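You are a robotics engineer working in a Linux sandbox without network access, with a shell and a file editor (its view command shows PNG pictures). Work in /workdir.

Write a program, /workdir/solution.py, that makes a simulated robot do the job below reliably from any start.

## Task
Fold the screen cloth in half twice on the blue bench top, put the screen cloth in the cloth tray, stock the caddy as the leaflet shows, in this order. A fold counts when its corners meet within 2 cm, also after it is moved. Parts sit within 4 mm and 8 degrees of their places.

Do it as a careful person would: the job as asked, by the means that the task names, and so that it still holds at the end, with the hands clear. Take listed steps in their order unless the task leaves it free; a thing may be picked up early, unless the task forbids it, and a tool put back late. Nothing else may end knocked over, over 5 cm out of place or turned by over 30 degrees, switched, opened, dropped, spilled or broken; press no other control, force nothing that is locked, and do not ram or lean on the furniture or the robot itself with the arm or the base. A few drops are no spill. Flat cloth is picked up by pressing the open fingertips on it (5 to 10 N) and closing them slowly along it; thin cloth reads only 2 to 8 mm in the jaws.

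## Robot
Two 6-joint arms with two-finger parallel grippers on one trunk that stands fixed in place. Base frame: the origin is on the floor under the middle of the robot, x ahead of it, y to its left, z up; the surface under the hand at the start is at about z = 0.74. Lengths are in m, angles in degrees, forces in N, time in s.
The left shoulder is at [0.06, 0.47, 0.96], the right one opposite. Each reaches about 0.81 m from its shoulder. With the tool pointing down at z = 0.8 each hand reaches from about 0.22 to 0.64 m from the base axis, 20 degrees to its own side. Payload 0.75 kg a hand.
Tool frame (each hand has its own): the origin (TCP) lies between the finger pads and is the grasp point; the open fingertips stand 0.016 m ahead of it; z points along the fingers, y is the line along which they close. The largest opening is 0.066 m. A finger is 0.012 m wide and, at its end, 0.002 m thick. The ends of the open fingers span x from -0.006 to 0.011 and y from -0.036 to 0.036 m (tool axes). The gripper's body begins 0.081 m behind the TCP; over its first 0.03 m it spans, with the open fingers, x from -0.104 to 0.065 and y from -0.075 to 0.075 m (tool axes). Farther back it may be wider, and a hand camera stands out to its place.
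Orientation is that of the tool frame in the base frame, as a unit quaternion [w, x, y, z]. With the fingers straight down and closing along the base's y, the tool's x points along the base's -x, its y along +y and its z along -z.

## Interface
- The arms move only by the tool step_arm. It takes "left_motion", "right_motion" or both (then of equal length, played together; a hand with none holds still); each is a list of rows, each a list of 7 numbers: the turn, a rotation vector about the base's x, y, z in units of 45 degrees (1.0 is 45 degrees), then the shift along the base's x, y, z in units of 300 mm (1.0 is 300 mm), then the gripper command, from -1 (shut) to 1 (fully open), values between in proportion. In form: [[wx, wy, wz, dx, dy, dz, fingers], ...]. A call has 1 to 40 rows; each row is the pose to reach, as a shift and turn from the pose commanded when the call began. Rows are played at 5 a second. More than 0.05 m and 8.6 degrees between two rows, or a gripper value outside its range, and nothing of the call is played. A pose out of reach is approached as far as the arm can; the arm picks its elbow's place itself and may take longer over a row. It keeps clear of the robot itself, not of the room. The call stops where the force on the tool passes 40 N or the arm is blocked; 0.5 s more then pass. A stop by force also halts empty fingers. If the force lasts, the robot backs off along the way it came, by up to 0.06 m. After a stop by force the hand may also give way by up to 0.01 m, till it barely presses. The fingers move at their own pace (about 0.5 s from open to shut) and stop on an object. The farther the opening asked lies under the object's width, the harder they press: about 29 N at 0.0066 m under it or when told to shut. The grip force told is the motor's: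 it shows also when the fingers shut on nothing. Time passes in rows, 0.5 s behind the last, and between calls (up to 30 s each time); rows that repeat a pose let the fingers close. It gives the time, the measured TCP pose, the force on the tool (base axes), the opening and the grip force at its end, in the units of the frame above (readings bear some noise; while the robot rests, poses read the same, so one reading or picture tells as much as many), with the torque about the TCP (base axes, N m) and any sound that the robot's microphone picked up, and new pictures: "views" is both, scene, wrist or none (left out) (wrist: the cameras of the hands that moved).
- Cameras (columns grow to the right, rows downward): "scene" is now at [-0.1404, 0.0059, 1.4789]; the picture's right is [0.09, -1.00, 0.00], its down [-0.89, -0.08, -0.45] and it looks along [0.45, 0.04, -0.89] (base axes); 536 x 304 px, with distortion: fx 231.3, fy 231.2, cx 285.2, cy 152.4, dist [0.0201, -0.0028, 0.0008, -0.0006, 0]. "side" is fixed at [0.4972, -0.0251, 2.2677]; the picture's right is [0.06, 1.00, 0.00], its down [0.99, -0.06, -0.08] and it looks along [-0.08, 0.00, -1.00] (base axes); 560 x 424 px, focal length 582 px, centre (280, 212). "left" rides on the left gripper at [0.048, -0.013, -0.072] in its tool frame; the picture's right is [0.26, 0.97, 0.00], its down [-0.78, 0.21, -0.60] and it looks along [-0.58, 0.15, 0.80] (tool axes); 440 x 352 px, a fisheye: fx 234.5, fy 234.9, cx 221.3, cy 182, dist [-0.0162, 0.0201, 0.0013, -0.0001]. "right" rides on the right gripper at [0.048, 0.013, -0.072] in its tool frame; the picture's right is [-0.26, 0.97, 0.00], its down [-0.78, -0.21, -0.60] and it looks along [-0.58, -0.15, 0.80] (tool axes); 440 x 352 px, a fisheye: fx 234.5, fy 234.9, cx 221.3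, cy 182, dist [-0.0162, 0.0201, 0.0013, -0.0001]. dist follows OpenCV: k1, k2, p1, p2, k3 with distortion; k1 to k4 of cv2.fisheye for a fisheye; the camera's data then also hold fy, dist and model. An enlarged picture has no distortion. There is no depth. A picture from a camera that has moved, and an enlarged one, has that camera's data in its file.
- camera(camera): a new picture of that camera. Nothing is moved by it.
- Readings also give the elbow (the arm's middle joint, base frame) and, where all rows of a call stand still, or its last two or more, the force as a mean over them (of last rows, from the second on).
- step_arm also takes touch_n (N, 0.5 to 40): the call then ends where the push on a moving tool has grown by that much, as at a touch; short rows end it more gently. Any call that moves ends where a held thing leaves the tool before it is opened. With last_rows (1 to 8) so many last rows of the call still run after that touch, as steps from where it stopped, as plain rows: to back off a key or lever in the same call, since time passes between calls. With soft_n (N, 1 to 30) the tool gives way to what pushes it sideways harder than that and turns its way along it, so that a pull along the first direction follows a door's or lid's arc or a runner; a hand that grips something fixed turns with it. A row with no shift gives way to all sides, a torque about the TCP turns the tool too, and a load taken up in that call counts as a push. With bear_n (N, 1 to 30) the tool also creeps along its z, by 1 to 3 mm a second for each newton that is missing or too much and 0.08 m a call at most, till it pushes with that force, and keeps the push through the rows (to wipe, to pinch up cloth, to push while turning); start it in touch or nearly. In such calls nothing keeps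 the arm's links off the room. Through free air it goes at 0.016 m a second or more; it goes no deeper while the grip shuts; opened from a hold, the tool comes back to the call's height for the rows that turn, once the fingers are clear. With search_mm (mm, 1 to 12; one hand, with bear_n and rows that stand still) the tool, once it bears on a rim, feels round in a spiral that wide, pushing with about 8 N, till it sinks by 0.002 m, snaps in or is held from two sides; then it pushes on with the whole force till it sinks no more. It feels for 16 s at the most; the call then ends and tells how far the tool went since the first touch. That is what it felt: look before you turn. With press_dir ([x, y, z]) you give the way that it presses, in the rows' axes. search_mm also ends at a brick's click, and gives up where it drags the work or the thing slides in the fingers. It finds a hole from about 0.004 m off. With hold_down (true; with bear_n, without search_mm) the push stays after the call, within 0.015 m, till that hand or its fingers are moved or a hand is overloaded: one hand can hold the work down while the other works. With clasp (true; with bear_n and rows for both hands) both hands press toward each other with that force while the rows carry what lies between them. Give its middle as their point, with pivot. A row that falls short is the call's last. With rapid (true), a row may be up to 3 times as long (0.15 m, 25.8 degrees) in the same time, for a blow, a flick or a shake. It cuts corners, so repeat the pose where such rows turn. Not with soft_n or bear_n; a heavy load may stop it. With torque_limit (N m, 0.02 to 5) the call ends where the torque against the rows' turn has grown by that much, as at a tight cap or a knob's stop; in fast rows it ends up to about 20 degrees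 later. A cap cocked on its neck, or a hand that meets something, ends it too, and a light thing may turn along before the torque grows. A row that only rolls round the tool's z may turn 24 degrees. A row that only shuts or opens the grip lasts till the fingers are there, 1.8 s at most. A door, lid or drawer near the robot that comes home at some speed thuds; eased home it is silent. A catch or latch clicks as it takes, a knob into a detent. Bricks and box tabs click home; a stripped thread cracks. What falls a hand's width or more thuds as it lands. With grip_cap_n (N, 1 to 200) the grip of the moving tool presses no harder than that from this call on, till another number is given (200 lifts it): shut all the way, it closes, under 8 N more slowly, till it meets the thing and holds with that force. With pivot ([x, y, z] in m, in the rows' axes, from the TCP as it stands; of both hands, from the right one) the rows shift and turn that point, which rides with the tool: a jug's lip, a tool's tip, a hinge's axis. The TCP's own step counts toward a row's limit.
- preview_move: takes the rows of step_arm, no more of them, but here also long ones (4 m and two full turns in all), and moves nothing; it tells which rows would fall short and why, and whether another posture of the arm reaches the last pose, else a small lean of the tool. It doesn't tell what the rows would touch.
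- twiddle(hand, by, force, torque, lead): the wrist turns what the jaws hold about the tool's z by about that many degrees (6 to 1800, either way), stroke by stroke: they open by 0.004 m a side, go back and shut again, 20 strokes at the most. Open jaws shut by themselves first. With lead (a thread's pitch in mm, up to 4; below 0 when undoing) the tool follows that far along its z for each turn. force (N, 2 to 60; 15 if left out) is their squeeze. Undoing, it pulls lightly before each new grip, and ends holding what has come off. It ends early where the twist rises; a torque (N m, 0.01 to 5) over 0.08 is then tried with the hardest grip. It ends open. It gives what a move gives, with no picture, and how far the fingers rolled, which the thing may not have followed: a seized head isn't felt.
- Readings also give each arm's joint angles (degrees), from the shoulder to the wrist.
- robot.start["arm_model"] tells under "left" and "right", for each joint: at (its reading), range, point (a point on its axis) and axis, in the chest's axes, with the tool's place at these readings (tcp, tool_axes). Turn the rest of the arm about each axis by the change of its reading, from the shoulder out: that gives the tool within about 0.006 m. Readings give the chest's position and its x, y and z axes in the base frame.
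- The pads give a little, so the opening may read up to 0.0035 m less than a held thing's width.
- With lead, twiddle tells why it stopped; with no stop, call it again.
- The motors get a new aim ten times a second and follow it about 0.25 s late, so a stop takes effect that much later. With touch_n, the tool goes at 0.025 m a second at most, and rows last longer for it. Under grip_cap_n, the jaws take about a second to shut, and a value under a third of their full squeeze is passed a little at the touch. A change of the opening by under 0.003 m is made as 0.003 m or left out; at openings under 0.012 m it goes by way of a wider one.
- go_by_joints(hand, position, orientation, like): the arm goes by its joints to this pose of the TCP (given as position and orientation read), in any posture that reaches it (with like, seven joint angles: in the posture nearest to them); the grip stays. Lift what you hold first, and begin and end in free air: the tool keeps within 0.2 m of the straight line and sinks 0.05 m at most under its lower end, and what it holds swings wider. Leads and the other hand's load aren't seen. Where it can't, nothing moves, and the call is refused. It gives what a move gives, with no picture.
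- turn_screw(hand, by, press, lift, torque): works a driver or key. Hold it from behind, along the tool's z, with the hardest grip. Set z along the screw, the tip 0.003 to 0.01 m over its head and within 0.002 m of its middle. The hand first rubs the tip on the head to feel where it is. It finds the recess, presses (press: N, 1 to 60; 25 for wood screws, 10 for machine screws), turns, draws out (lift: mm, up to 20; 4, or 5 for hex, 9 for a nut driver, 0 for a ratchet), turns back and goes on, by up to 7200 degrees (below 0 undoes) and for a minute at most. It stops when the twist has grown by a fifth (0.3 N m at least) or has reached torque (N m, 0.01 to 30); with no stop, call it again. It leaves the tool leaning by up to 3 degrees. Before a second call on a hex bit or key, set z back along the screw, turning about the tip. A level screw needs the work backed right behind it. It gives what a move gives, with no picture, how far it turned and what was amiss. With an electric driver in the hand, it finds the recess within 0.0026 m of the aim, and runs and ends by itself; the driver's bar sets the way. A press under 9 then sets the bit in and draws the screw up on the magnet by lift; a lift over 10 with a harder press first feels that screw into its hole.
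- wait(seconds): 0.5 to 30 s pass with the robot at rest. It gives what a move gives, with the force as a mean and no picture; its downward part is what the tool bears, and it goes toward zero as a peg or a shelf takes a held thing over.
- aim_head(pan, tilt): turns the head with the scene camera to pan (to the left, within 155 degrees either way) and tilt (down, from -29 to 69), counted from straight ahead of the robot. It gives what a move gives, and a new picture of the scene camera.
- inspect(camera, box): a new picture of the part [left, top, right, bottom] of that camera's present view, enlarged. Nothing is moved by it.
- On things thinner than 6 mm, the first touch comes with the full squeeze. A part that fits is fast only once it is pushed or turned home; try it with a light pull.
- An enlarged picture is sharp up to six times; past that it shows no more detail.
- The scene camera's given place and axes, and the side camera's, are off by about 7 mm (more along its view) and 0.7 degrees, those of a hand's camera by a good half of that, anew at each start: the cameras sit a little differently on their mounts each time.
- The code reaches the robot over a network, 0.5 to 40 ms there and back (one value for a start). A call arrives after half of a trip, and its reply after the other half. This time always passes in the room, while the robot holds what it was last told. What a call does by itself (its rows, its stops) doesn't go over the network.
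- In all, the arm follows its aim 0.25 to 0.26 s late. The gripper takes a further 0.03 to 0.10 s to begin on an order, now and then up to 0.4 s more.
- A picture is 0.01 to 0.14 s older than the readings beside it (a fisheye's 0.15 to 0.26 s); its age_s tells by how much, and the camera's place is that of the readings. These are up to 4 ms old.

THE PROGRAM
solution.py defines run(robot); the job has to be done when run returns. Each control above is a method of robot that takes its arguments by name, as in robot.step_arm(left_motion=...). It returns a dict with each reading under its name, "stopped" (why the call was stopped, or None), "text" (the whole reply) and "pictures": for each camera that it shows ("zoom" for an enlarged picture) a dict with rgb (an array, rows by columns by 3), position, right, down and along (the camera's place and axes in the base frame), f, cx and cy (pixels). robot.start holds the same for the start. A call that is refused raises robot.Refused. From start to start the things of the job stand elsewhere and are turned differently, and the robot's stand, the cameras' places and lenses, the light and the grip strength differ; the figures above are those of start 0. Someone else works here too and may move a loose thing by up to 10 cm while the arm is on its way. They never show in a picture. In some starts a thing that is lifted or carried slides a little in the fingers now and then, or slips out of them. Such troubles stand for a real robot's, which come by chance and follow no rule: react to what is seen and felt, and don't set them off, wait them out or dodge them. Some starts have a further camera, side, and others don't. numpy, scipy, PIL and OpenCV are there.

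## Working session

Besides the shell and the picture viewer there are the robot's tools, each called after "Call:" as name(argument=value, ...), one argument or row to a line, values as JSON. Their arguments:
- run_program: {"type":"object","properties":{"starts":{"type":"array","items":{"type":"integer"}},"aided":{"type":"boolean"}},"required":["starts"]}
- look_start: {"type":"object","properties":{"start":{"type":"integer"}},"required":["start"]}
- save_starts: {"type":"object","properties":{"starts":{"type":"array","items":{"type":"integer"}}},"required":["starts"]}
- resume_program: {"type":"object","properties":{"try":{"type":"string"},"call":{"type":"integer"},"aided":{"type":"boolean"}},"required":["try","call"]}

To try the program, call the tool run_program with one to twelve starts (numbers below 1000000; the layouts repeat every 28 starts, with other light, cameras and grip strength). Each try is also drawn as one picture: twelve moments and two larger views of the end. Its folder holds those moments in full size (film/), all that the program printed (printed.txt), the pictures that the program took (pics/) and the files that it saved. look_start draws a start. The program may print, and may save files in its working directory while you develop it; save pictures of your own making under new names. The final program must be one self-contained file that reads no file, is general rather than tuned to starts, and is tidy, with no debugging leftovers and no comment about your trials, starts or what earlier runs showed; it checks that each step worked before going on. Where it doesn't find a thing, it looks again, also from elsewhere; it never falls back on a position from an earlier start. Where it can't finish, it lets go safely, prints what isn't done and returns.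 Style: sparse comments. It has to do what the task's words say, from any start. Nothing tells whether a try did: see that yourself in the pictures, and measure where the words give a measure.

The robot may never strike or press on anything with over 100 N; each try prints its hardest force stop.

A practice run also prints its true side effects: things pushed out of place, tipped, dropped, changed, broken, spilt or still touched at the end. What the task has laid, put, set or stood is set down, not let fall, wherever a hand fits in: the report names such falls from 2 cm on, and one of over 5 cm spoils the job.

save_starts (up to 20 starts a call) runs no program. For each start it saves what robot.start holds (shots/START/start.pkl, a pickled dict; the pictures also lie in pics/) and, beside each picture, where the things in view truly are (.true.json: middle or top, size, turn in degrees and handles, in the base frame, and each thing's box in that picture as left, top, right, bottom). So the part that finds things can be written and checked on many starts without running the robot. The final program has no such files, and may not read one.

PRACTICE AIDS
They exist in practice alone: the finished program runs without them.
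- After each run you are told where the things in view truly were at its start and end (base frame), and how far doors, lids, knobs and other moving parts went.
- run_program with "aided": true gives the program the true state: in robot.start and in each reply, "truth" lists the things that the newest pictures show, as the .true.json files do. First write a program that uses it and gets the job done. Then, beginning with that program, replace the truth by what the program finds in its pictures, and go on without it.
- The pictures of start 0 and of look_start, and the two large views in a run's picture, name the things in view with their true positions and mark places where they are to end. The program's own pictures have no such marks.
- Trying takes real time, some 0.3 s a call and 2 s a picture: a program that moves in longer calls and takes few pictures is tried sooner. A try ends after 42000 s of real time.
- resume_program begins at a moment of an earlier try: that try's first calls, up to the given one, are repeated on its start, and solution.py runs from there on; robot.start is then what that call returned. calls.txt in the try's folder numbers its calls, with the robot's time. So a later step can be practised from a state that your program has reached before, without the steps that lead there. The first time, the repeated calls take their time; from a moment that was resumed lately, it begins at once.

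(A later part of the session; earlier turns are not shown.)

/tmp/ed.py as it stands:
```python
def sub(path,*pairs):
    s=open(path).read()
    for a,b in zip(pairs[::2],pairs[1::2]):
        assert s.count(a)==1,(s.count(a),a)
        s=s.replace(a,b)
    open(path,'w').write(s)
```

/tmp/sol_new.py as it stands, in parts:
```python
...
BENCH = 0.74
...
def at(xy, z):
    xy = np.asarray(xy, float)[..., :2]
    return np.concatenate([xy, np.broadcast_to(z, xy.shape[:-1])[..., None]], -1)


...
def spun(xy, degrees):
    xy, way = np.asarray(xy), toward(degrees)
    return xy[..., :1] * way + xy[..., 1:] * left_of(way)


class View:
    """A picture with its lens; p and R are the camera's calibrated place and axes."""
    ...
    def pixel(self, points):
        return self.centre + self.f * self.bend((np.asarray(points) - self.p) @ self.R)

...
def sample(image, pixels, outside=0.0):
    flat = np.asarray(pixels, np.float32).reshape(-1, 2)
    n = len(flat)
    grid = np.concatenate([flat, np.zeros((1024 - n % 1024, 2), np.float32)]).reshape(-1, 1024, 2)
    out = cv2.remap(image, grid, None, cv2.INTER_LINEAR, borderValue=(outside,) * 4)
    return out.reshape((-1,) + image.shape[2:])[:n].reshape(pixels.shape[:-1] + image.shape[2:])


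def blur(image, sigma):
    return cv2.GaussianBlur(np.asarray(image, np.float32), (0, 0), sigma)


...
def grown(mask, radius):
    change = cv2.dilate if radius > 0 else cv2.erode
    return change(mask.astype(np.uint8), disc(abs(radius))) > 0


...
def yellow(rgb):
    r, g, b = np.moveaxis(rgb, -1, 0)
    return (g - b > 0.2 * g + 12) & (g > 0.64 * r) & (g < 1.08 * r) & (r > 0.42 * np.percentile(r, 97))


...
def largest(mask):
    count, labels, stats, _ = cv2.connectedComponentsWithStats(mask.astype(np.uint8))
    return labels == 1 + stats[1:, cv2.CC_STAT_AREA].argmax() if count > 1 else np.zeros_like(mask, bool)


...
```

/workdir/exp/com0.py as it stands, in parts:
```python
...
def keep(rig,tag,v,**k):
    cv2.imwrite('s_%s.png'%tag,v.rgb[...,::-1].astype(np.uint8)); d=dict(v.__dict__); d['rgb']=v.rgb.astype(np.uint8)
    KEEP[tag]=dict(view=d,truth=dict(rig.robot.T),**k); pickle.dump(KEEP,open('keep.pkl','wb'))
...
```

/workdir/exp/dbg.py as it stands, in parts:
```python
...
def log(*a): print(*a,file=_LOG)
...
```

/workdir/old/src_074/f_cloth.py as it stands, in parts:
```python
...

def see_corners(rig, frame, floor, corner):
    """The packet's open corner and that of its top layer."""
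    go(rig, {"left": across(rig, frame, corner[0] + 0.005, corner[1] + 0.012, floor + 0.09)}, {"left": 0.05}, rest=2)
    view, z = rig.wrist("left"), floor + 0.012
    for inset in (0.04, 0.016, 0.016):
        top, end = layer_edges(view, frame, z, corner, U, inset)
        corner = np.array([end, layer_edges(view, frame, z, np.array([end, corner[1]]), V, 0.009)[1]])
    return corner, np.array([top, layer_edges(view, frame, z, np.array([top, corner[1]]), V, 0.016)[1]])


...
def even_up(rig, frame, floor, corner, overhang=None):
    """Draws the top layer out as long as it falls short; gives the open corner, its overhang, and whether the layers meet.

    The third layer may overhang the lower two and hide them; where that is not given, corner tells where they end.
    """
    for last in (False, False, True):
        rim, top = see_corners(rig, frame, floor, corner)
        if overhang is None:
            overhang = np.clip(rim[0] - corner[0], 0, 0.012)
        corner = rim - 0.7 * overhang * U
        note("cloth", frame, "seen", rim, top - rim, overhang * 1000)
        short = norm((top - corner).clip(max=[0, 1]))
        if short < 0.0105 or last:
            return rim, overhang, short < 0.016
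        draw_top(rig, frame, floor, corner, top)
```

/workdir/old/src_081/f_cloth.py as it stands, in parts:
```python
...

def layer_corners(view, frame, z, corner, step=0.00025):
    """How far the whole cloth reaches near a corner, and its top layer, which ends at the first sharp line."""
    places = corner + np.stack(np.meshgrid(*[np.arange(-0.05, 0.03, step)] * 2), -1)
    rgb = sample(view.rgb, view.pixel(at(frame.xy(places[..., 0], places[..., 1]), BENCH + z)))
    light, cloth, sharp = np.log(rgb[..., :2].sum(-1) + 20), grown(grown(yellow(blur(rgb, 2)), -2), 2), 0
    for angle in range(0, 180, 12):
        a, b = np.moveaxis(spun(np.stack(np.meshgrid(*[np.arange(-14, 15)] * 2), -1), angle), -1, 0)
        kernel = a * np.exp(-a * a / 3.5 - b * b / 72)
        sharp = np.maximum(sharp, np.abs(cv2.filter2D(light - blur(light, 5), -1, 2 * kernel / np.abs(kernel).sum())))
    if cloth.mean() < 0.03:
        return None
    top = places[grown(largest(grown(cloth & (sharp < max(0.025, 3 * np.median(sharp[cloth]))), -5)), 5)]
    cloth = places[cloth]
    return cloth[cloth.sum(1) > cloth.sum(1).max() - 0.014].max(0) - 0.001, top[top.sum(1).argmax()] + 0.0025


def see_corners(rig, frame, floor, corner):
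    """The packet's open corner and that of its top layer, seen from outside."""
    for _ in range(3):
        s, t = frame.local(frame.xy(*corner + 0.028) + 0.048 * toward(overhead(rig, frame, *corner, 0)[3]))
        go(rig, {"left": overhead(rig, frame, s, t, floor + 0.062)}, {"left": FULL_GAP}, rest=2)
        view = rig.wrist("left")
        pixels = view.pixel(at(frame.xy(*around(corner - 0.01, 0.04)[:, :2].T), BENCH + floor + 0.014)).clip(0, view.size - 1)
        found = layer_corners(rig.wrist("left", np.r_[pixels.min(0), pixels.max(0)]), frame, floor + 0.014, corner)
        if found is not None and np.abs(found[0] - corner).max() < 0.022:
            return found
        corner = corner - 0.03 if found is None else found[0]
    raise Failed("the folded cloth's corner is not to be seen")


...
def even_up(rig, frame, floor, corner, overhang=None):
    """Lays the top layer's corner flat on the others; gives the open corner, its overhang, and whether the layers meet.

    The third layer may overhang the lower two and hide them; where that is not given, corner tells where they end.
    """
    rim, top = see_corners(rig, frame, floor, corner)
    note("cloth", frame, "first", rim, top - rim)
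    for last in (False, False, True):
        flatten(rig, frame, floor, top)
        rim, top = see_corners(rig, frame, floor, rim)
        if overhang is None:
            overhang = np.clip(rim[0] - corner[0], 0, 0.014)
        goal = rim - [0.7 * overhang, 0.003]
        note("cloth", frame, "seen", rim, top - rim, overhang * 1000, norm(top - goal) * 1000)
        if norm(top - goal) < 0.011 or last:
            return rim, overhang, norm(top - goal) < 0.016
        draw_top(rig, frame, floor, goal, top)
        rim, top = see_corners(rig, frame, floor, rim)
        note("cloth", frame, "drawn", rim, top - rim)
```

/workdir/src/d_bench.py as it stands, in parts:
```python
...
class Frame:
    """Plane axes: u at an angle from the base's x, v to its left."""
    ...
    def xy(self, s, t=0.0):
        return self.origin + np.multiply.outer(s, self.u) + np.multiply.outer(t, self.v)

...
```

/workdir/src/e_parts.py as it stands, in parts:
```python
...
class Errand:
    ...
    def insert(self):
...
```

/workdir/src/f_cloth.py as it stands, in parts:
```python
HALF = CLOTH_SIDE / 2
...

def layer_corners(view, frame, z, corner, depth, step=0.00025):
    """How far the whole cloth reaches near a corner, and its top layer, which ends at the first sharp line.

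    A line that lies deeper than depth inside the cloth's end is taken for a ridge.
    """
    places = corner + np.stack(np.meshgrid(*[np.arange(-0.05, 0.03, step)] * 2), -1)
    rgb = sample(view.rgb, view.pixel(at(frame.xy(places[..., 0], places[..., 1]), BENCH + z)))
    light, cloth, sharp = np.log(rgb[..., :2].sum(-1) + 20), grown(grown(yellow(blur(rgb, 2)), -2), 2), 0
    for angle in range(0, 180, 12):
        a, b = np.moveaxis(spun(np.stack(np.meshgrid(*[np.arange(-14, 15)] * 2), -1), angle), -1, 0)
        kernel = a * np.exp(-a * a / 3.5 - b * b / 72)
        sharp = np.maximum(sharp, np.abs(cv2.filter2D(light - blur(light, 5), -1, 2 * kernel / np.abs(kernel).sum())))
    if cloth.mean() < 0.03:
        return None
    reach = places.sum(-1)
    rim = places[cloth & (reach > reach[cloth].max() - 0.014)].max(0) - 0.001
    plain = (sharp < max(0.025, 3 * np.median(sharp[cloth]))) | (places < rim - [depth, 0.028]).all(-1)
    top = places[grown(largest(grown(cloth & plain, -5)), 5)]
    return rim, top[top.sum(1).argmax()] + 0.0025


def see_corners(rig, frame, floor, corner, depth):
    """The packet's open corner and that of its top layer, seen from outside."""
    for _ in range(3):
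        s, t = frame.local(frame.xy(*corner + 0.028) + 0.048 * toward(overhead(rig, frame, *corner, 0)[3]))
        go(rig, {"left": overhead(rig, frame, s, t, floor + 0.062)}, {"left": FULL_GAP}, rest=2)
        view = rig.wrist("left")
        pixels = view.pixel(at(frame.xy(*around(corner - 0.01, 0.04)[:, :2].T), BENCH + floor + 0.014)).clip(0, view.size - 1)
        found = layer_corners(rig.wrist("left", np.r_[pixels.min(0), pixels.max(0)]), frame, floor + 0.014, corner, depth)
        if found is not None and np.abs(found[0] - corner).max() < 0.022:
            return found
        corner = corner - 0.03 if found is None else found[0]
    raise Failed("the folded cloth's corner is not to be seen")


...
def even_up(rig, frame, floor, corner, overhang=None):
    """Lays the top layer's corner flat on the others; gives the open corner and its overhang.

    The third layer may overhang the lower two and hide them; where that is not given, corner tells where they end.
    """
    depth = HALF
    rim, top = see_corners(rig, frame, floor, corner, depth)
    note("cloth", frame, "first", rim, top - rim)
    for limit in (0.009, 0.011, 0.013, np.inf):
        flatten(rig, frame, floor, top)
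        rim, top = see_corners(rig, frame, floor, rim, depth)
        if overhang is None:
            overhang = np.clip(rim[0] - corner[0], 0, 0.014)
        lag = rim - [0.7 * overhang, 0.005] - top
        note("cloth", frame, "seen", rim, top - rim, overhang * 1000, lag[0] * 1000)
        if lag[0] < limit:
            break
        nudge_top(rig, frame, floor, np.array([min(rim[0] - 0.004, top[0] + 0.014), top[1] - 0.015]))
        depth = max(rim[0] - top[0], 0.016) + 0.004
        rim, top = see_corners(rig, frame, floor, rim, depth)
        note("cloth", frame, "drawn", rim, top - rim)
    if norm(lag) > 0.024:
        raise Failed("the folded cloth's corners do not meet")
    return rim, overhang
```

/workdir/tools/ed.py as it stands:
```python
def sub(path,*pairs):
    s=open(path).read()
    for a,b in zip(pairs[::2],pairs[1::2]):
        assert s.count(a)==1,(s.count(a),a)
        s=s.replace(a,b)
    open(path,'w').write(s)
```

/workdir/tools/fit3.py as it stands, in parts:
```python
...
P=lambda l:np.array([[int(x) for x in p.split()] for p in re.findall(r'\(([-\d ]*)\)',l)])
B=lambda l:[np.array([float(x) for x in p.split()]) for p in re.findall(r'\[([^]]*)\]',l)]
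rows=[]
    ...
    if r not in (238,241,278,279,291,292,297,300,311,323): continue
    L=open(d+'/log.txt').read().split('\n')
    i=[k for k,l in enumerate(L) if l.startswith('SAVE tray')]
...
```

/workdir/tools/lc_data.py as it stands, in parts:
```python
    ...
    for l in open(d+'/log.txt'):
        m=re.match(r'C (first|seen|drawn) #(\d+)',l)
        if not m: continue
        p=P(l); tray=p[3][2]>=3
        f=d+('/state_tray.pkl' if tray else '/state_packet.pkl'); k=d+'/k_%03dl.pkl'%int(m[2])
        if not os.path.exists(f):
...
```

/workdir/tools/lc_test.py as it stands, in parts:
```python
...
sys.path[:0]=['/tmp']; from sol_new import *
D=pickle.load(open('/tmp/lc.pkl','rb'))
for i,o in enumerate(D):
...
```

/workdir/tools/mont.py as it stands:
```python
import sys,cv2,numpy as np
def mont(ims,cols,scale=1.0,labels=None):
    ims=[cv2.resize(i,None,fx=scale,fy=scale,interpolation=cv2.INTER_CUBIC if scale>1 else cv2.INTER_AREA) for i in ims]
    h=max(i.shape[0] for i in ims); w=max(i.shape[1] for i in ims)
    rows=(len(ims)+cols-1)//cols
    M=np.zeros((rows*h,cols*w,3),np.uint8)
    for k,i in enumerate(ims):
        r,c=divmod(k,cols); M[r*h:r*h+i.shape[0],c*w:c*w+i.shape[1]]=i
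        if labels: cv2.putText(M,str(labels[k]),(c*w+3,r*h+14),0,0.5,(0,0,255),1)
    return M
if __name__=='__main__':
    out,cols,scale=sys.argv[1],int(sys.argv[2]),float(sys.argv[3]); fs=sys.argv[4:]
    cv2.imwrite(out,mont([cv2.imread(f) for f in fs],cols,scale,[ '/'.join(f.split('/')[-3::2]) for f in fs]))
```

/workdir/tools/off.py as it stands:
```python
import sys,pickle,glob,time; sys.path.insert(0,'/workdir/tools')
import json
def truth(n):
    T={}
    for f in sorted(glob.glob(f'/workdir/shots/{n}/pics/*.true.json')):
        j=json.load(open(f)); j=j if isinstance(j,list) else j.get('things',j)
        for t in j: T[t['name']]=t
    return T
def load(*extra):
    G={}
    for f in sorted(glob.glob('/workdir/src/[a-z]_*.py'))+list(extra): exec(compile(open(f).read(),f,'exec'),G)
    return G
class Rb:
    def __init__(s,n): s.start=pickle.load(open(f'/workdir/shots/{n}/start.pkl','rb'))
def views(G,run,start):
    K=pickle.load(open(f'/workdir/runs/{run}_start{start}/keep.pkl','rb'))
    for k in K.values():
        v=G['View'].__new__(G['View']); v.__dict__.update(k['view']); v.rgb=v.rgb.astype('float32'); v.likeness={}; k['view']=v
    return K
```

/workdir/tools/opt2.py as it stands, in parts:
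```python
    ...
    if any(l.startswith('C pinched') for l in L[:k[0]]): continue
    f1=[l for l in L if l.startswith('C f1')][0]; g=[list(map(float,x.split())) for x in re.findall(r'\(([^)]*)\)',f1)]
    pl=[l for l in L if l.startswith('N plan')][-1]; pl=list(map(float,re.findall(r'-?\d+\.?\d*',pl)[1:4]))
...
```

```bash
cd /workdir && cat > tools/lc2.py <<'E'
"""dataset of rectified corner close-ups with truth"""
import sys,re,glob,pickle,os; sys.path.insert(0,'/workdir/tools')
from off import *; G=load(); globals().update(G)
P=lambda l:np.array([[int(x) for x in p.split()] for p in re.findall(r'\(([^)]*)\)',l)])
B=lambda l:[np.array([float(x) for x in p.split()]) for p in re.findall(r'\[([^]]*)\]',l)]
out=[]
for d in sorted(glob.glob('/workdir/runs/[23]*_*')):
    if not os.path.exists(d+'/log.txt'): continue
    for l in open(d+'/log.txt'):
        m=re.match(r'C (first|seen|drawn) #(\d+)',l)
        if not m: continue
        p=P(l); tray=p[3][2]>=3
        f=d+('/state_tray.pkl' if tray else '/state_packet.pkl'); k=d+'/k_%03dl.pkl'%int(m[2])
        if not os.path.exists(f):
            c=[x for x in sorted(glob.glob('/workdir/runs/[23]*_'+d.split('_')[-1]+f[len(d):])) if x<d]
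            if not c: continue
            f=c[-1]
        if not os.path.exists(k) or len(B(l))<2: continue
        fr=pickle.load(open(f,'rb'))['more'][0][1]
        out.append(dict(tag=d.split('/')[-1].replace('start','')+':'+m[1][0]+m[2],kind=m[1],k=k,frame=fr,tray=tray,c=(p[:3]+p[3])/1000,c3=p[3]/1000,rim=B(l)[0]/1000,top=(B(l)[0]+B(l)[1])/1000))
pickle.dump(out,open('/tmp/lc.pkl','wb')); print(len(out))
for kind in('first','seen','drawn'):
    e=np.array([(o['top']-o['rim'])-(o['c'][2,:2]-np.vstack([o['c'],o['c3']])[:,:2].max(0)) for o in out if o['kind']==kind])*1000
    print(kind,len(e),np.median(e,0),np.percentile(e[:,0],[2,10,25,75,90,98]).round(),np.percentile(e[:,1],[2,10,25,75,90,98]).round(),(e[:,0]<-12).sum(),(e[:,0]>10).sum())
for o in out:
    t=(o['c'][2,:2]-np.vstack([o['c'],o['c3']])[:,:2].max(0))*1000
    e=(o['top']-o['rim'])*1000-t
    if o['kind']=='seen' and abs(e[0])>9: print(o['tag'],o['tray'],'true',t.round(),'err',e.round())
E
python3 tools/lc2.py
```

```text
805
first 338 [ 0.  -1.8] [-3. -2. -1.  1.  2. 11.] [-5. -4. -3. -1.  0.  4.] 0 7
seen 407 [ 0.3 -1.8] [-3. -1. -0.  1.  2. 15.] [-4. -4. -3. -1.  0.  3.] 0 11
drawn 60 [ 0.  -2.4] [-8. -4. -2.  2. 15. 21.] [-10.  -6.  -4.  -1.   1.   3.] 0 7
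220_463:s190 True true [-24.   0.] err [10. -1.]
226_463:s165 False true [-18.  -7.] err [16.  0.]
238_471:s139 False true [-146.  -54.] err [146.  46.]
238_471:s179 True true [-134.  -72.] err [134.  70.]
241_476:s198 True true [-20.   0.] err [23.  1.]
241_477:s136 False true [-16.  -7.] err [10.  4.]
278_506:s154 False true [-34. -16.] err [32.  3.]
278_506:s198 True true [-13.  -7.] err [14.  8.]
291_524:s114 False true [-42.   0.] err [ 16. -10.]
321_613:s202 True true [-30.  -4.] err [15.  5.]
327_537:s141 False true [-21. -23.] err [21. 22.]
327_537:s183 True true [-29.  -8.] err [31.  8.]
```

```bash
cd /workdir && cat > tools/lc3.py <<'E'
import sys,pickle; sys.path.insert(0,'/workdir/tools')
from off import *; G=load(); globals().update(G)
from mont import mont
D=pickle.load(open('/tmp/lc.pkl','rb'))
step=0.00025
R=[]
for o in D:
    v=View.__new__(View); v.__dict__.update(pickle.load(open(o['k'],'rb'))['view']); v.rgb=v.rgb.astype(np.float32)
    f=Frame.__new__(Frame); f.__dict__.update(o['frame']); z=0.014+0.004*o['tray']
    places = o['rim'] + np.stack(np.meshgrid(*[np.arange(-0.05, 0.03, step)] * 2), -1)
    rgb = sample(v.rgb, v.pixel(at(f.xy(places[..., 0], places[..., 1]), BENCH + z)))
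    light, cloth, sharp = np.log(rgb[..., :2].sum(-1) + 20), grown(grown(yellow(blur(rgb, 2)), -2), 2), 0
    for angle in range(0, 180, 12):
        a, b = np.moveaxis(spun(np.stack(np.meshgrid(*[np.arange(-14, 15)] * 2), -1), angle), -1, 0)
        kernel = a * np.exp(-a * a / 3.5 - b * b / 72)
        sharp = np.maximum(sharp, np.abs(cv2.filter2D(light - blur(light, 5), -1, 2 * kernel / np.abs(kernel).sum())))
    true=o['c'][2,:2]-np.vstack([o['c'],o['c3']])[:,:2].max(0)
    R.append(dict(tag=o['tag'],kind=o['kind'],rgb=rgb.astype(np.uint8),cloth=cloth,sharp=sharp.astype(np.float32),true=true,tray=o['tray'],c=o['c']-o['c3']))
pickle.dump(R,open('/tmp/lc3.pkl','wb'))
E
time python3 tools/lc3.py
cat > tools/lc4.py <<'E'
import sys,pickle; sys.path.insert(0,'/workdir/tools')
from off import *; G=load(); globals().update(G)
from mont import mont
R=[r for r in pickle.load(open('/tmp/lc3.pkl','rb')) if r['cloth'].mean()>0.03 and r['true'][0]>-0.06]
places=np.stack(np.meshgrid(*[np.arange(-0.05, 0.03, 0.00025)] * 2), -1); reach=places.sum(-1)
def det(r,lo=0.025,k=3,er=5,mode='largest',show=False):
    cloth,sharp=r['cloth'],r['sharp']
    rim = places[cloth & (reach > reach[cloth].max() - 0.014)].max(0) - 0.001
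    plain = grown(cloth&(sharp < max(lo, k * np.median(sharp[cloth]))),-er)
    if mode=='largest': reg=largest(plain)
    else:
        n,lab=cv2.connectedComponents(plain.astype(np.uint8))
        w=np.maximum((rim-places).min(-1),0)**mode
        reg=lab==1+np.bincount(lab.ravel(),w.ravel())[1:].argmax()
    reg=grown(reg,er); top=places[reg]; top=top[top.sum(1).argmax()]+0.0025
    if show:
        im=r['rgb'][...,::-1].copy(); im=np.clip(im*(230/np.percentile(im[...,2],98)),0,255).astype(np.uint8); m=im.copy(); m[~grown(plain,er)&cloth]=(0,0,255); m[reg]=m[reg]//2+np.uint8([0,100,0])
        for p,c in((top,(255,0,0)),(rim+r['true'],(255,255,255))): cv2.circle(m,tuple(((p+0.05)/0.00025).astype(int)),4,c,-1)
        return np.hstack([im[:230,:230][::-1],m[:230,:230][::-1]])
    return top-rim
if __name__=='__main__':
  T=np.array([r['true'] for r in R])*1000
  for kw in eval(sys.argv[1]):
    E=np.array([det(r,**kw) for r in R])*1000-T
    big=T[:,0]<=-15
    print(kw,len(E),big.sum(),'miss',((E[:,0]>7)&big).sum(),'miss small',((E[:,0]>7)&~big).sum(),'false u',(E[:,0]<-7).sum(),'false v',(E[:,1]<-9).sum(),np.median(E,0).round(1))
  bad=[r for r,e in zip(R,E) if abs(e[0])>7 or e[1]<-9]
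  cv2.imwrite('/tmp/a.png',mont([det(r,show=True,**kw) for r in bad[:28]],4,1.0,[r['tag'] for r in bad[:28]]))
E
python3 tools/lc4.py "[dict(mode=2),dict(mode=2,lo=0.02),dict(mode=2,lo=0.018,k=2.5),dict(mode=2,er=8),dict(mode=2,er=10),dict()]"
```

```text
{'mode': 2} 801 169 miss 19 miss small 4 false u 5 false v 6 [ 0.2 -2. ]
{'mode': 2, 'lo': 0.02} 801 169 miss 19 miss small 4 false u 5 false v 6 [-0. -2.]
{'mode': 2, 'lo': 0.018, 'k': 2.5} 801 169 miss 18 miss small 2 false u 5 false v 6 [-0.  -2.3]
{'mode': 2, 'er': 8} 801 169 miss 18 miss small 1 false u 5 false v 6 [-0. -2.]
{'mode': 2, 'er': 10} 801 169 miss 16 miss small 0 false u 5 false v 5 [-0.  -2.3]
{} 801 169 miss 23 miss small 5 false u 4 false v 2 [ 0.2 -2. ]
real	1m23.990s
user	1m15.257s
sys	0m3.698s
```

View /tmp/a.png

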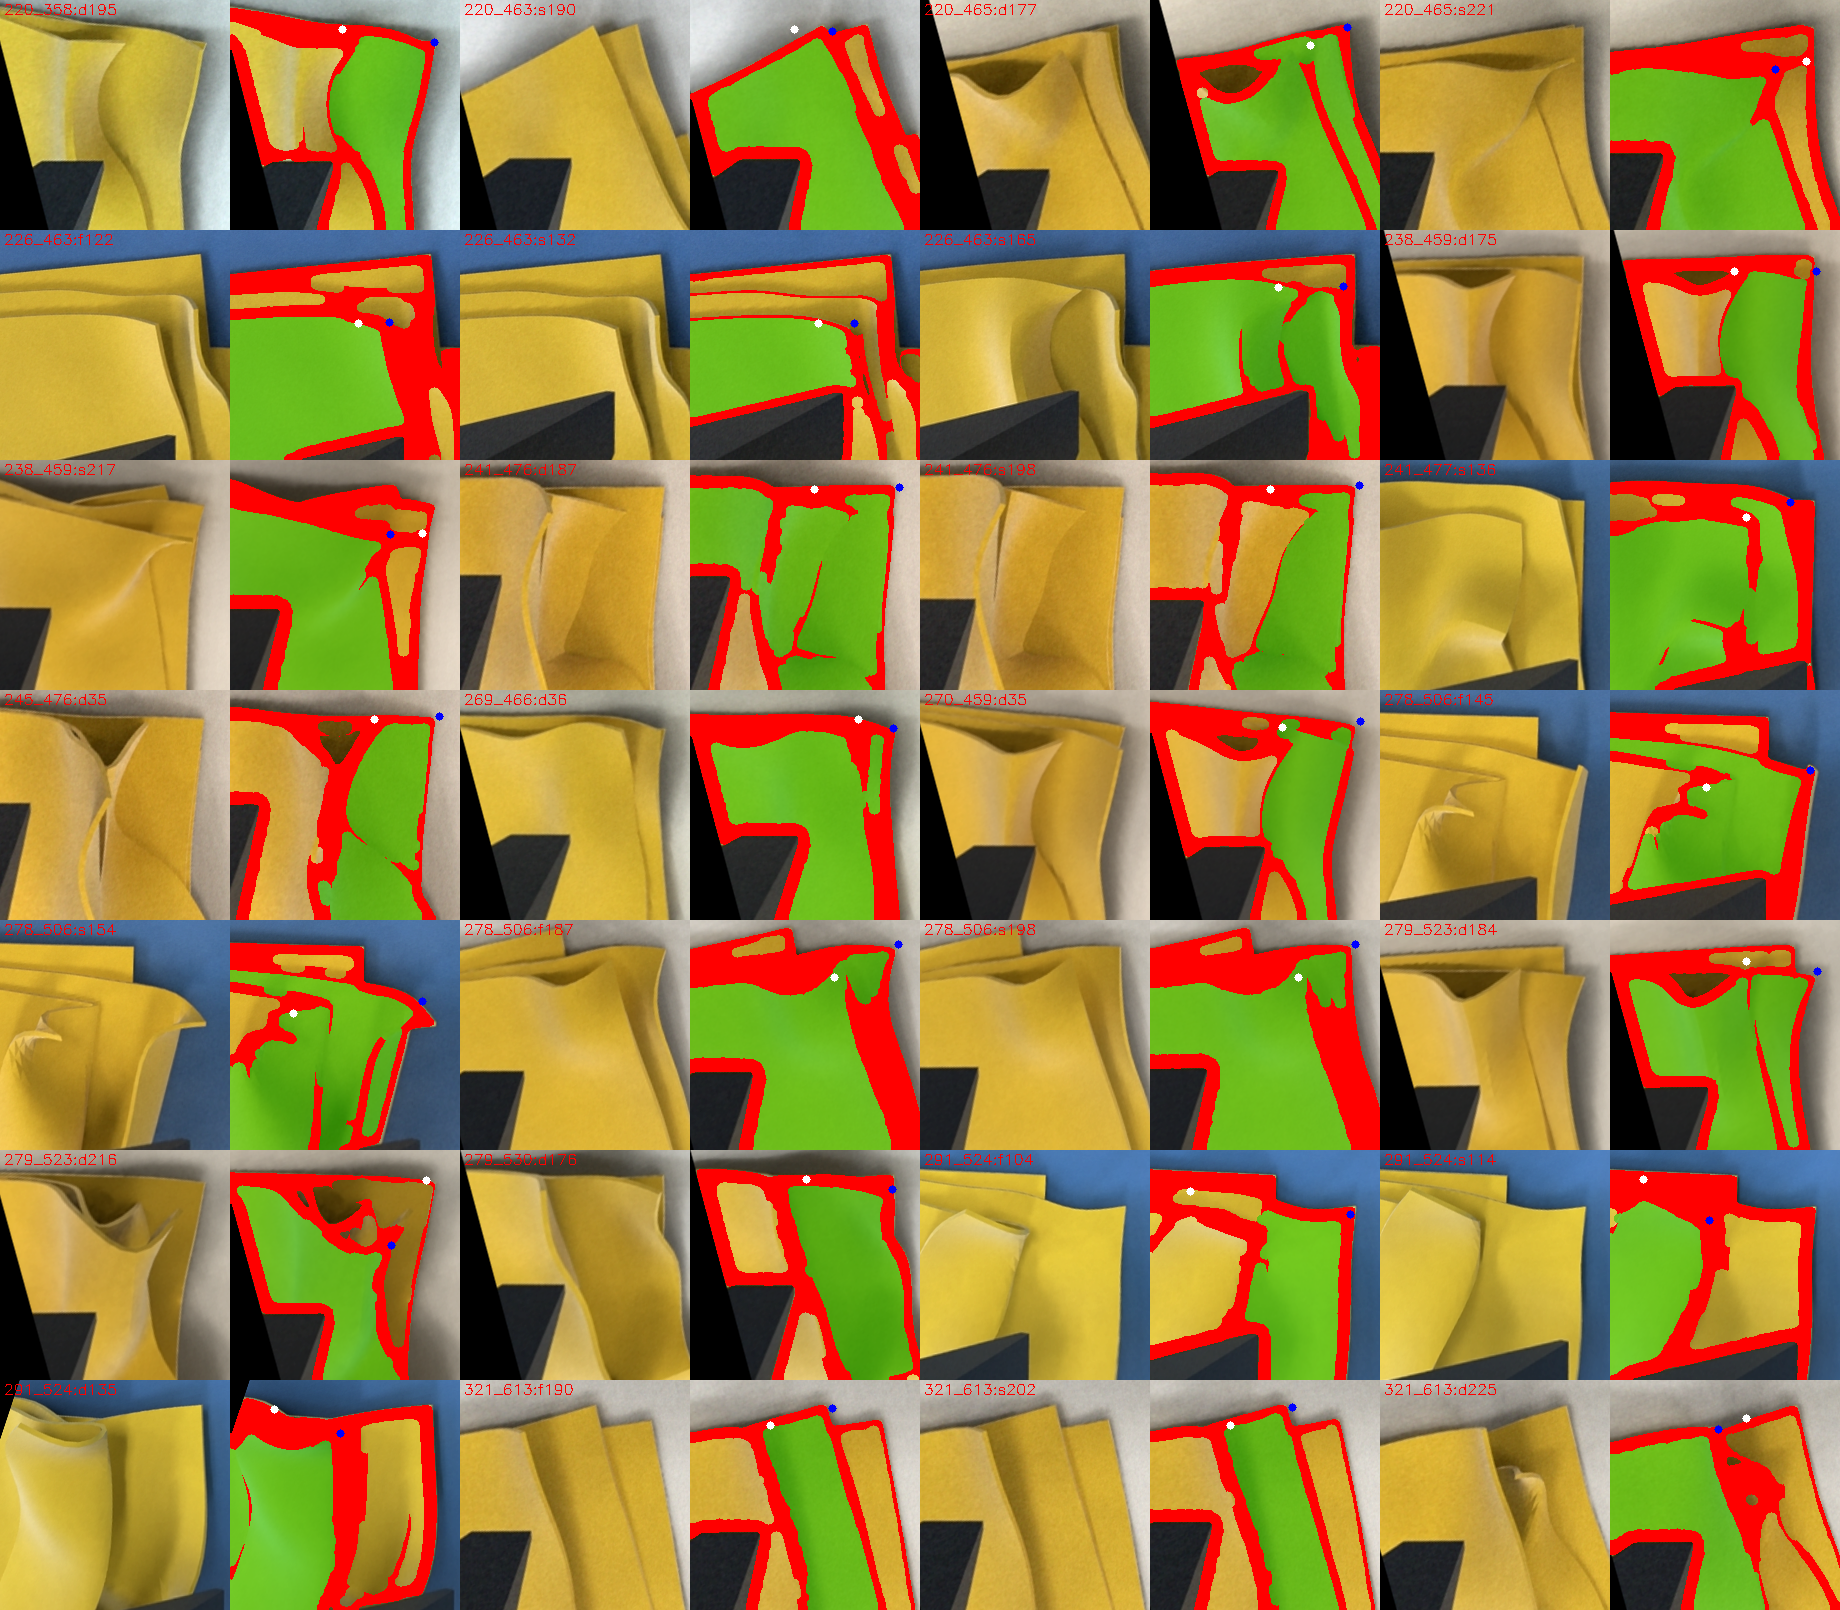

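```bash
cd /workdir && python3 - <<'E'
s=open('tools/lc4.py').read()
s=s.replace("places=np.stack","""keep=[];dr=set()
for r in R:
    k=r['tag'][:7]
    if r['kind']=='drawn' and int(k[:3])<326: dr.add(k)
    if k not in dr: keep.append(r)
R=keep
places=np.stack""",1)
open('tools/lc4.py','w').write(s)
E
python3 tools/lc4.py "[dict(),dict(mode=2),dict(mode=3,er=10),dict(mode=3,er=10,lo=0.018,k=2.5),dict(mode=3,er=8,lo=0.015,k=2.2),dict(mode=3,er=14),dict(mode=3,er=14,lo=0.018,k=2.5),dict(mode=3,er=10,lo=0.012,k=2),dict(mode=3,er=10,lo=0.015,k=2.2)]"
```

```text
{} 685 127 miss 13 miss small 2 false u 0 false v 1 [ 0.2 -2. ]
{'mode': 2} 685 127 miss 10 miss small 2 false u 0 false v 2 [ 0.2 -2. ]
{'mode': 3, 'er': 10} 685 127 miss 9 miss small 0 false u 0 false v 4 [-0. -2.]
{'mode': 3, 'er': 10, 'lo': 0.018, 'k': 2.5} 685 127 miss 7 miss small 0 false u 2 false v 4 [-0.3 -2.5]
{'mode': 3, 'er': 8, 'lo': 0.015, 'k': 2.2} 685 127 miss 7 miss small 0 false u 2 false v 4 [-0.5 -2.5]
{'mode': 3, 'er': 14} 685 127 miss 10 miss small 0 false u 0 false v 2 [-0.5 -2. ]
{'mode': 3, 'er': 14, 'lo': 0.018, 'k': 2.5} 685 127 miss 8 miss small 0 false u 3 false v 2 [-0.8 -2.3]
{'mode': 3, 'er': 10, 'lo': 0.012, 'k': 2} 685 127 miss 7 miss small 0 false u 5 false v 4 [-0.8 -2.8]
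{'mode': 3, 'er': 10, 'lo': 0.015, 'k': 2.2} 685 127 miss 7 miss small 0 false u 2 false v 4 [-0.5 -2.8]
```

View /tmp/a.png

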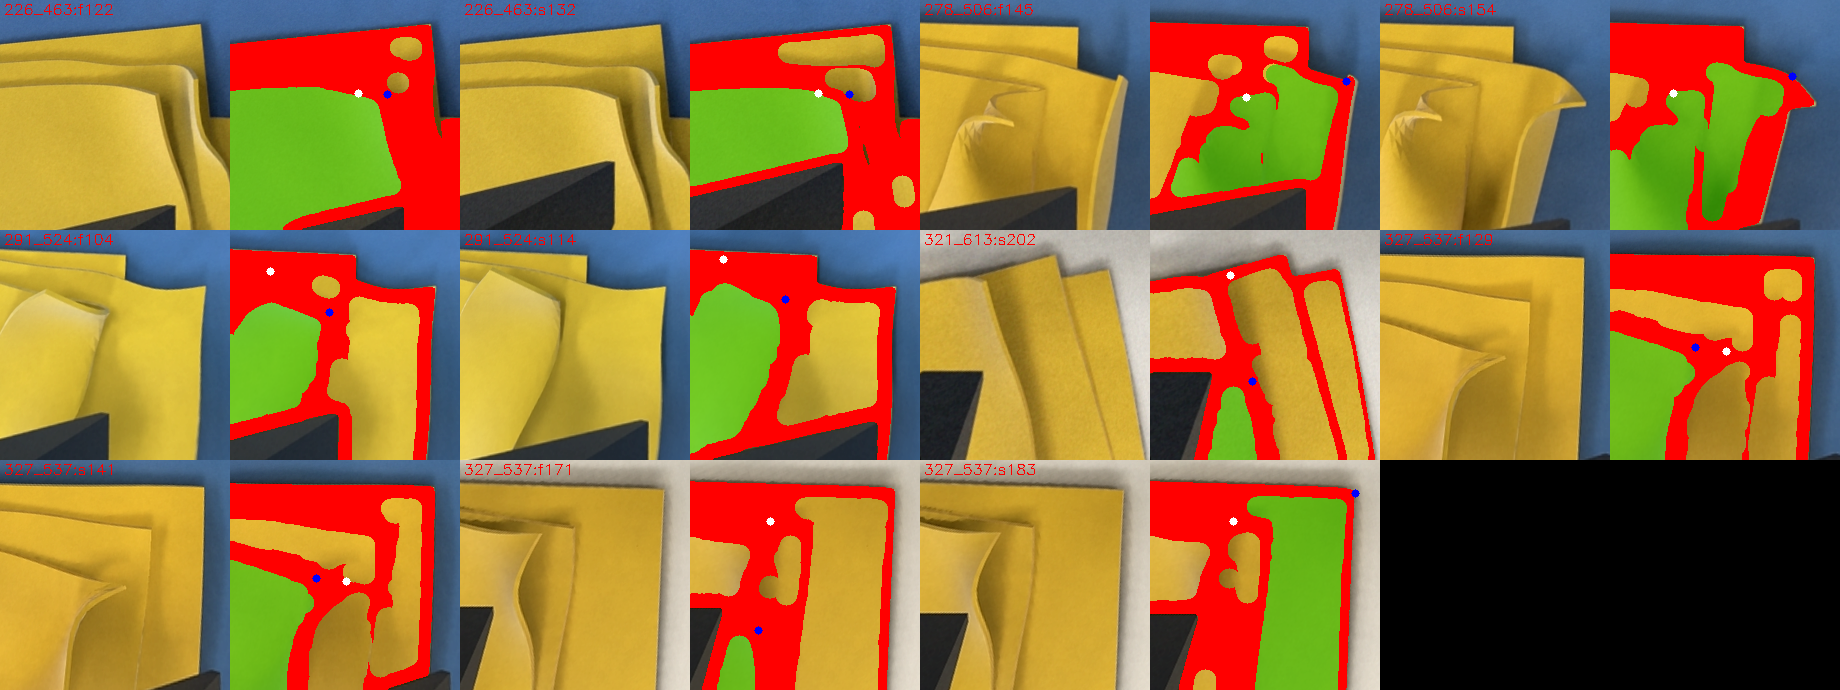

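```bash
cd /workdir && sed -i 's/w=np.maximum((rim-places).min(-1),0)\*\*mode/d=np.maximum(rim-places,0); w=d[...,0]**mode*np.minimum(d[...,1],0.02)/' tools/lc4.py && python3 tools/lc4.py "[dict(mode=3),dict(mode=3,er=8,lo=0.018,k=2.5),dict(mode=4,er=8,lo=0.018,k=2.5),dict(mode=3,er=8,lo=0.02,k=2.7),dict(mode=3,er=10,lo=0.02,k=2.7),dict(mode=4,er=10,lo=0.018,k=2.5)]"; cat exp/e97.py; python3 - <<'E'
import pickle
s=pickle.load(open('/workdir/shots/0/start.pkl','rb')); print(s['arm_model']['left']['range'])
E
```

```text
{'mode': 3} 685 127 miss 6 miss small 2 false u 0 false v 2 [ 0.2 -2. ]
{'mode': 3, 'er': 8, 'lo': 0.018, 'k': 2.5} 685 127 miss 5 miss small 0 false u 1 false v 2 [-0.3 -2.3]
{'mode': 4, 'er': 8, 'lo': 0.018, 'k': 2.5} 685 127 miss 5 miss small 0 false u 1 false v 2 [-0.3 -2.3]
{'mode': 3, 'er': 8, 'lo': 0.02, 'k': 2.7} 685 127 miss 6 miss small 0 false u 0 false v 2 [-0.3 -2.3]
{'mode': 3, 'er': 10, 'lo': 0.02, 'k': 2.7} 685 127 miss 5 miss small 0 false u 0 false v 2 [-0.3 -2.3]
{'mode': 4, 'er': 10, 'lo': 0.018, 'k': 2.5} 685 127 miss 5 miss small 0 false u 2 false v 2 [-0.3 -2.5]
def tl(rig,f):
    rig.zoom(around(f.xy(0.0),0.2)); Q=tc(rig)[[3,0,1,2]]; return f.local(world(rig)(Q))
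def tips(rig,tag): cv2.imwrite('t_%03d_%s.png'%(rig.robot.n,tag),rig.wrist('left',[150,70,330,214]).rgb[...,::-1].astype(np.uint8))
def draw_packet(rig, packet, goal):
    hold = packet.local(tip_of(rig.pose("left")))
    G=lambda tag,f=packet: note("cloth", f, tag, rig.gap("left") * 1000, float(rig.reading['left_grip_force']))
    G('hold'); tips(rig,'hold'); save('hold',None,packet,goal)
    def treat(caps):
        for cap in caps:
            if rig.gap('left')<0.007: break
            rig.grip({'left':0.0},rest=5,grip_cap_n=cap); g=rig.gap('left')
            if g>0.007: rig.take(rig.robot.wait(seconds=6))
            G('cap%d %.1f'%(cap,g*1000))
        rig.grip({'left':0.0},grip_cap_n=10)
    if START%2==0: treat((10,200))
    frames = [trailing(packet, goal, share) for share in np.linspace(0, 1, 21)]
    gone = np.cumsum(norm(np.diff([f.xy(*hold) for f in frames], axis=0)))
    heights = np.minimum(np.interp(gone, [0, 0.015, 0.04, 0.1, 0.2], [0.008, 0.025, 0.037, 0.046, 0.052]),
                         np.interp(gone[-1] - gone, [0, 0.04, 0.08], [0.021, 0.043, 0.052]))
    poses = [across(rig, f, hold[0] + 0.4 * max(0, z - 0.02), hold[1], z, min(38, 12 + 1200 * way)) for f, way, z in zip(frames[1:], gone, heights)]
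    a=0
    for b in (1,3,9,20):
        rig.move({"left": poses[a:b]}, pace=0.012); a=b
        G("w%d"%(gone[b-1]*1000),frames[b])
        if b==3:
            tips(rig,'w3'); treat((10,200))
    rig.grip({"left": 0.02}, rows=2, rest=1, grip_cap_n=200)
    go(rig, {"left": [across(rig, goal, hold[0] - s, hold[1], z, 38) for s, z in ((0.022, 0.028), (0.035, 0.07))]}, {"left": 0.036}, pace=0.008)
    return goal
def nudge(rig, frame, pin, t, by, floor, lean, gap=0.03, force=4):
    P=lambda z: across(rig,frame,pin-gap/2,t,floor+z,lean)
    go(rig,{'left':P(0.05)},{'left':gap})
    touch_down(rig,{'left':P(0.004)},gap,force)
    p=tip_of(rig.pose('left')); note('cloth',frame,'pressed',(frame.local(p)-[pin-gap/2,t]),(p[2]-BENCH-floor)*1000,rig.gap('left')*1000,rig.pose('left')[5]); rig.wrist('left')
    rig.push({'left':[[0,0,0,*frame.u*(by/2*k+0.002*min(1,3*k)),0,gap-by*k] for k in np.r_[np.linspace(1/6,1,6),1]]})
    q=tip_of(rig.pose('left')); note('cloth',frame,'stroked',(frame.local(q)-frame.local(p)),(q[2]-BENCH-floor)*1000,rig.gap('left')*1000,rig.pose('left')[5]); rig.wrist('left')
    go(rig, {"left": raised(rig.pose("left"), 0.04)}, pace=0.008)
    note('cloth',frame,'nudged',float(lean))
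def do_cloth(rig, bench, undone):
    line, span, frame = take_cloth(rig, bench)
    lay_strip(rig, line, span, frame)
    corner = fold_strip(rig, frame)
    note("cloth", frame, "f2")
    flatten(rig, frame, 0.0, corner - [0.007, 0.004], 0.018)
    corner, top = see_corners(rig, frame, 0.0, corner, HALF)
    note("cloth", frame, "seen", corner, top - corner)
    note("save", "packet", bench, frame, corner, 0.005)
    frame = put_in_tray(rig, bench, Frame(frame.xy(*corner - 0.074), frame.angle))
    note("save", "tray", bench, frame)
    note("cloth", frame, "tray")
    for lean in (8,5,2.5):
        L=tl(rig,frame)
        if L[3,0]-L[0,0]>-0.004: break
        nudge(rig,frame,min(L[:3,0].max()-0.004,L[3,0]+0.012),L[3,1]-0.015,0.016,TRAY_FLOOR,lean)
    undone[:]=['x']; raise Failed('end')
[[-175.0, 175.0], [-104.0, 70.0], [0.0, 0.0], [2.0, 178.0], [-175.0, 175.0], [-105.0, 126.0], [-175.0, 175.0]]
```

View /tmp/a.png

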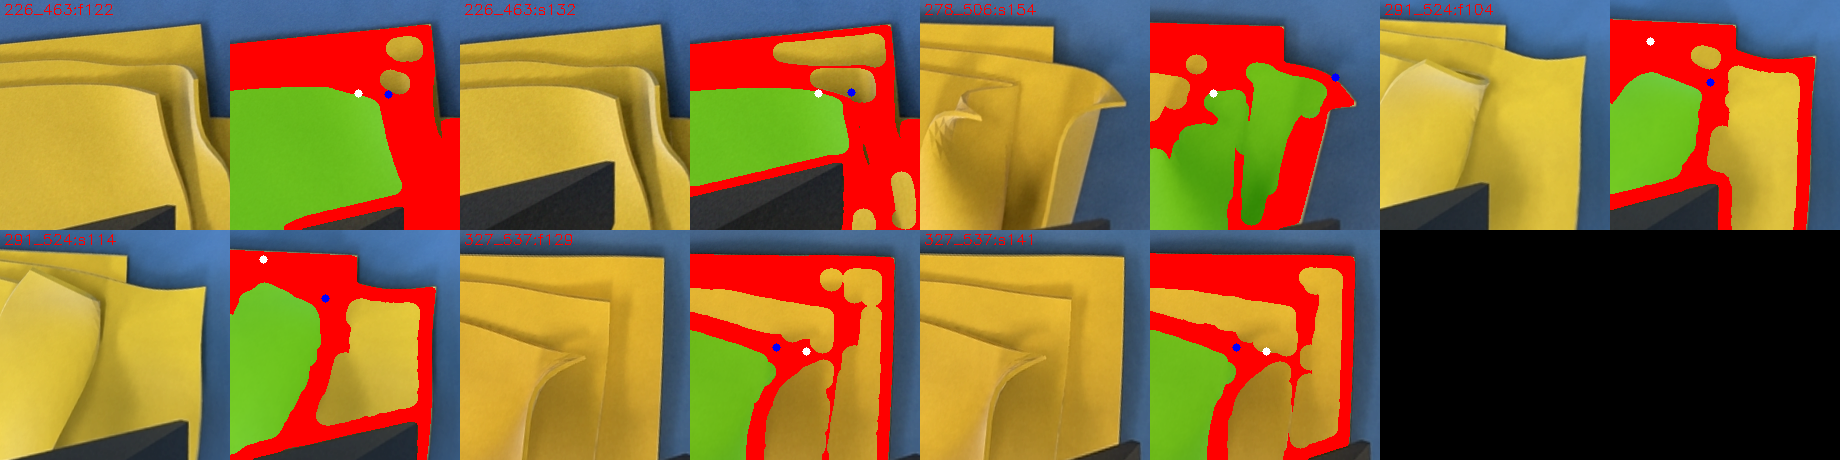

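```bash
cd /workdir && mkdir -p old/327 && cp src/*.py old/327/ && python3 - <<'E'
import sys; sys.path.insert(0,'tools')
from ed import sub
sub('src/f_cloth.py',
'''def layer_corners(view, frame, z, corner, depth, step=0.00025):
    """How far the whole cloth reaches near a corner, and its top layer, which ends at the first sharp line.

    A line that lies deeper than depth inside the cloth's end is taken for a ridge.
    """''','''def layer_corners(view, frame, z, corner, step=0.00025):
    """How far the whole cloth reaches near a corner, and its top layer, which is the innermost patch without a sharp line."""''',
'''    plain = (sharp < max(0.025, 3 * np.median(sharp[cloth]))) | (places < rim - [depth, 0.028]).all(-1)
    top = places[grown(largest(grown(cloth & plain, -5)), 5)]
''','''    plain, inside = cloth & (sharp < max(0.02, 2.7 * np.median(sharp[cloth]))), np.clip(rim - places, 0, [HALF, 0.02])
    top = places[grown(largest(grown(plain, -10), inside[..., 0] ** 3 * inside[..., 1]), 10)]
''',
'def see_corners(rig, frame, floor, corner, depth):','def see_corners(rig, frame, floor, corner):',
'floor + 0.014, corner, depth)','floor + 0.014, corner)',
'''    depth = HALF
    rim, top = see_corners(rig, frame, floor, corner, depth)''','''    rim, top = see_corners(rig, frame, floor, corner)''',
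'''        rim, top = see_corners(rig, frame, floor, rim, depth)
        if overhang''','''        rim, top = see_corners(rig, frame, floor, rim)
        if overhang''',
'''        depth = max(rim[0] - top[0], 0.016) + 0.004
        rim, top = see_corners(rig, frame, floor, rim, depth)''','''        rim, top = see_corners(rig, frame, floor, rim)''')
E
grep -n "def largest" -A6 src/*.py; grep -n "largest(" src/*.py
```

```text
src/c_see.py:40:def largest(mask):
src/c_see.py-41-    count, labels, stats, _ = cv2.connectedComponentsWithStats(mask.astype(np.uint8))
src/c_see.py-42-    return labels == 1 + stats[1:, cv2.CC_STAT_AREA].argmax() if count > 1 else np.zeros_like(mask, bool)
src/c_see.py-43-
src/c_see.py-44-
src/c_see.py-45-def cloth_rim(view, ground=blue):
src/c_see.py-46-    """Pixels where the cloth borders on what it lies on, and their outward directions."""
src/c_see.py:40:def largest(mask):
src/d_bench.py:135:        points = xy[largest(plan > 0.5)]
src/d_bench.py:152:    pixels = np.argwhere(largest(yellow(blur(view.rgb, 1))))[::3, ::-1]
src/f_cloth.py:493:    top = places[grown(largest(grown(plain, -10), inside[..., 0] ** 3 * inside[..., 1]), 10)]
```

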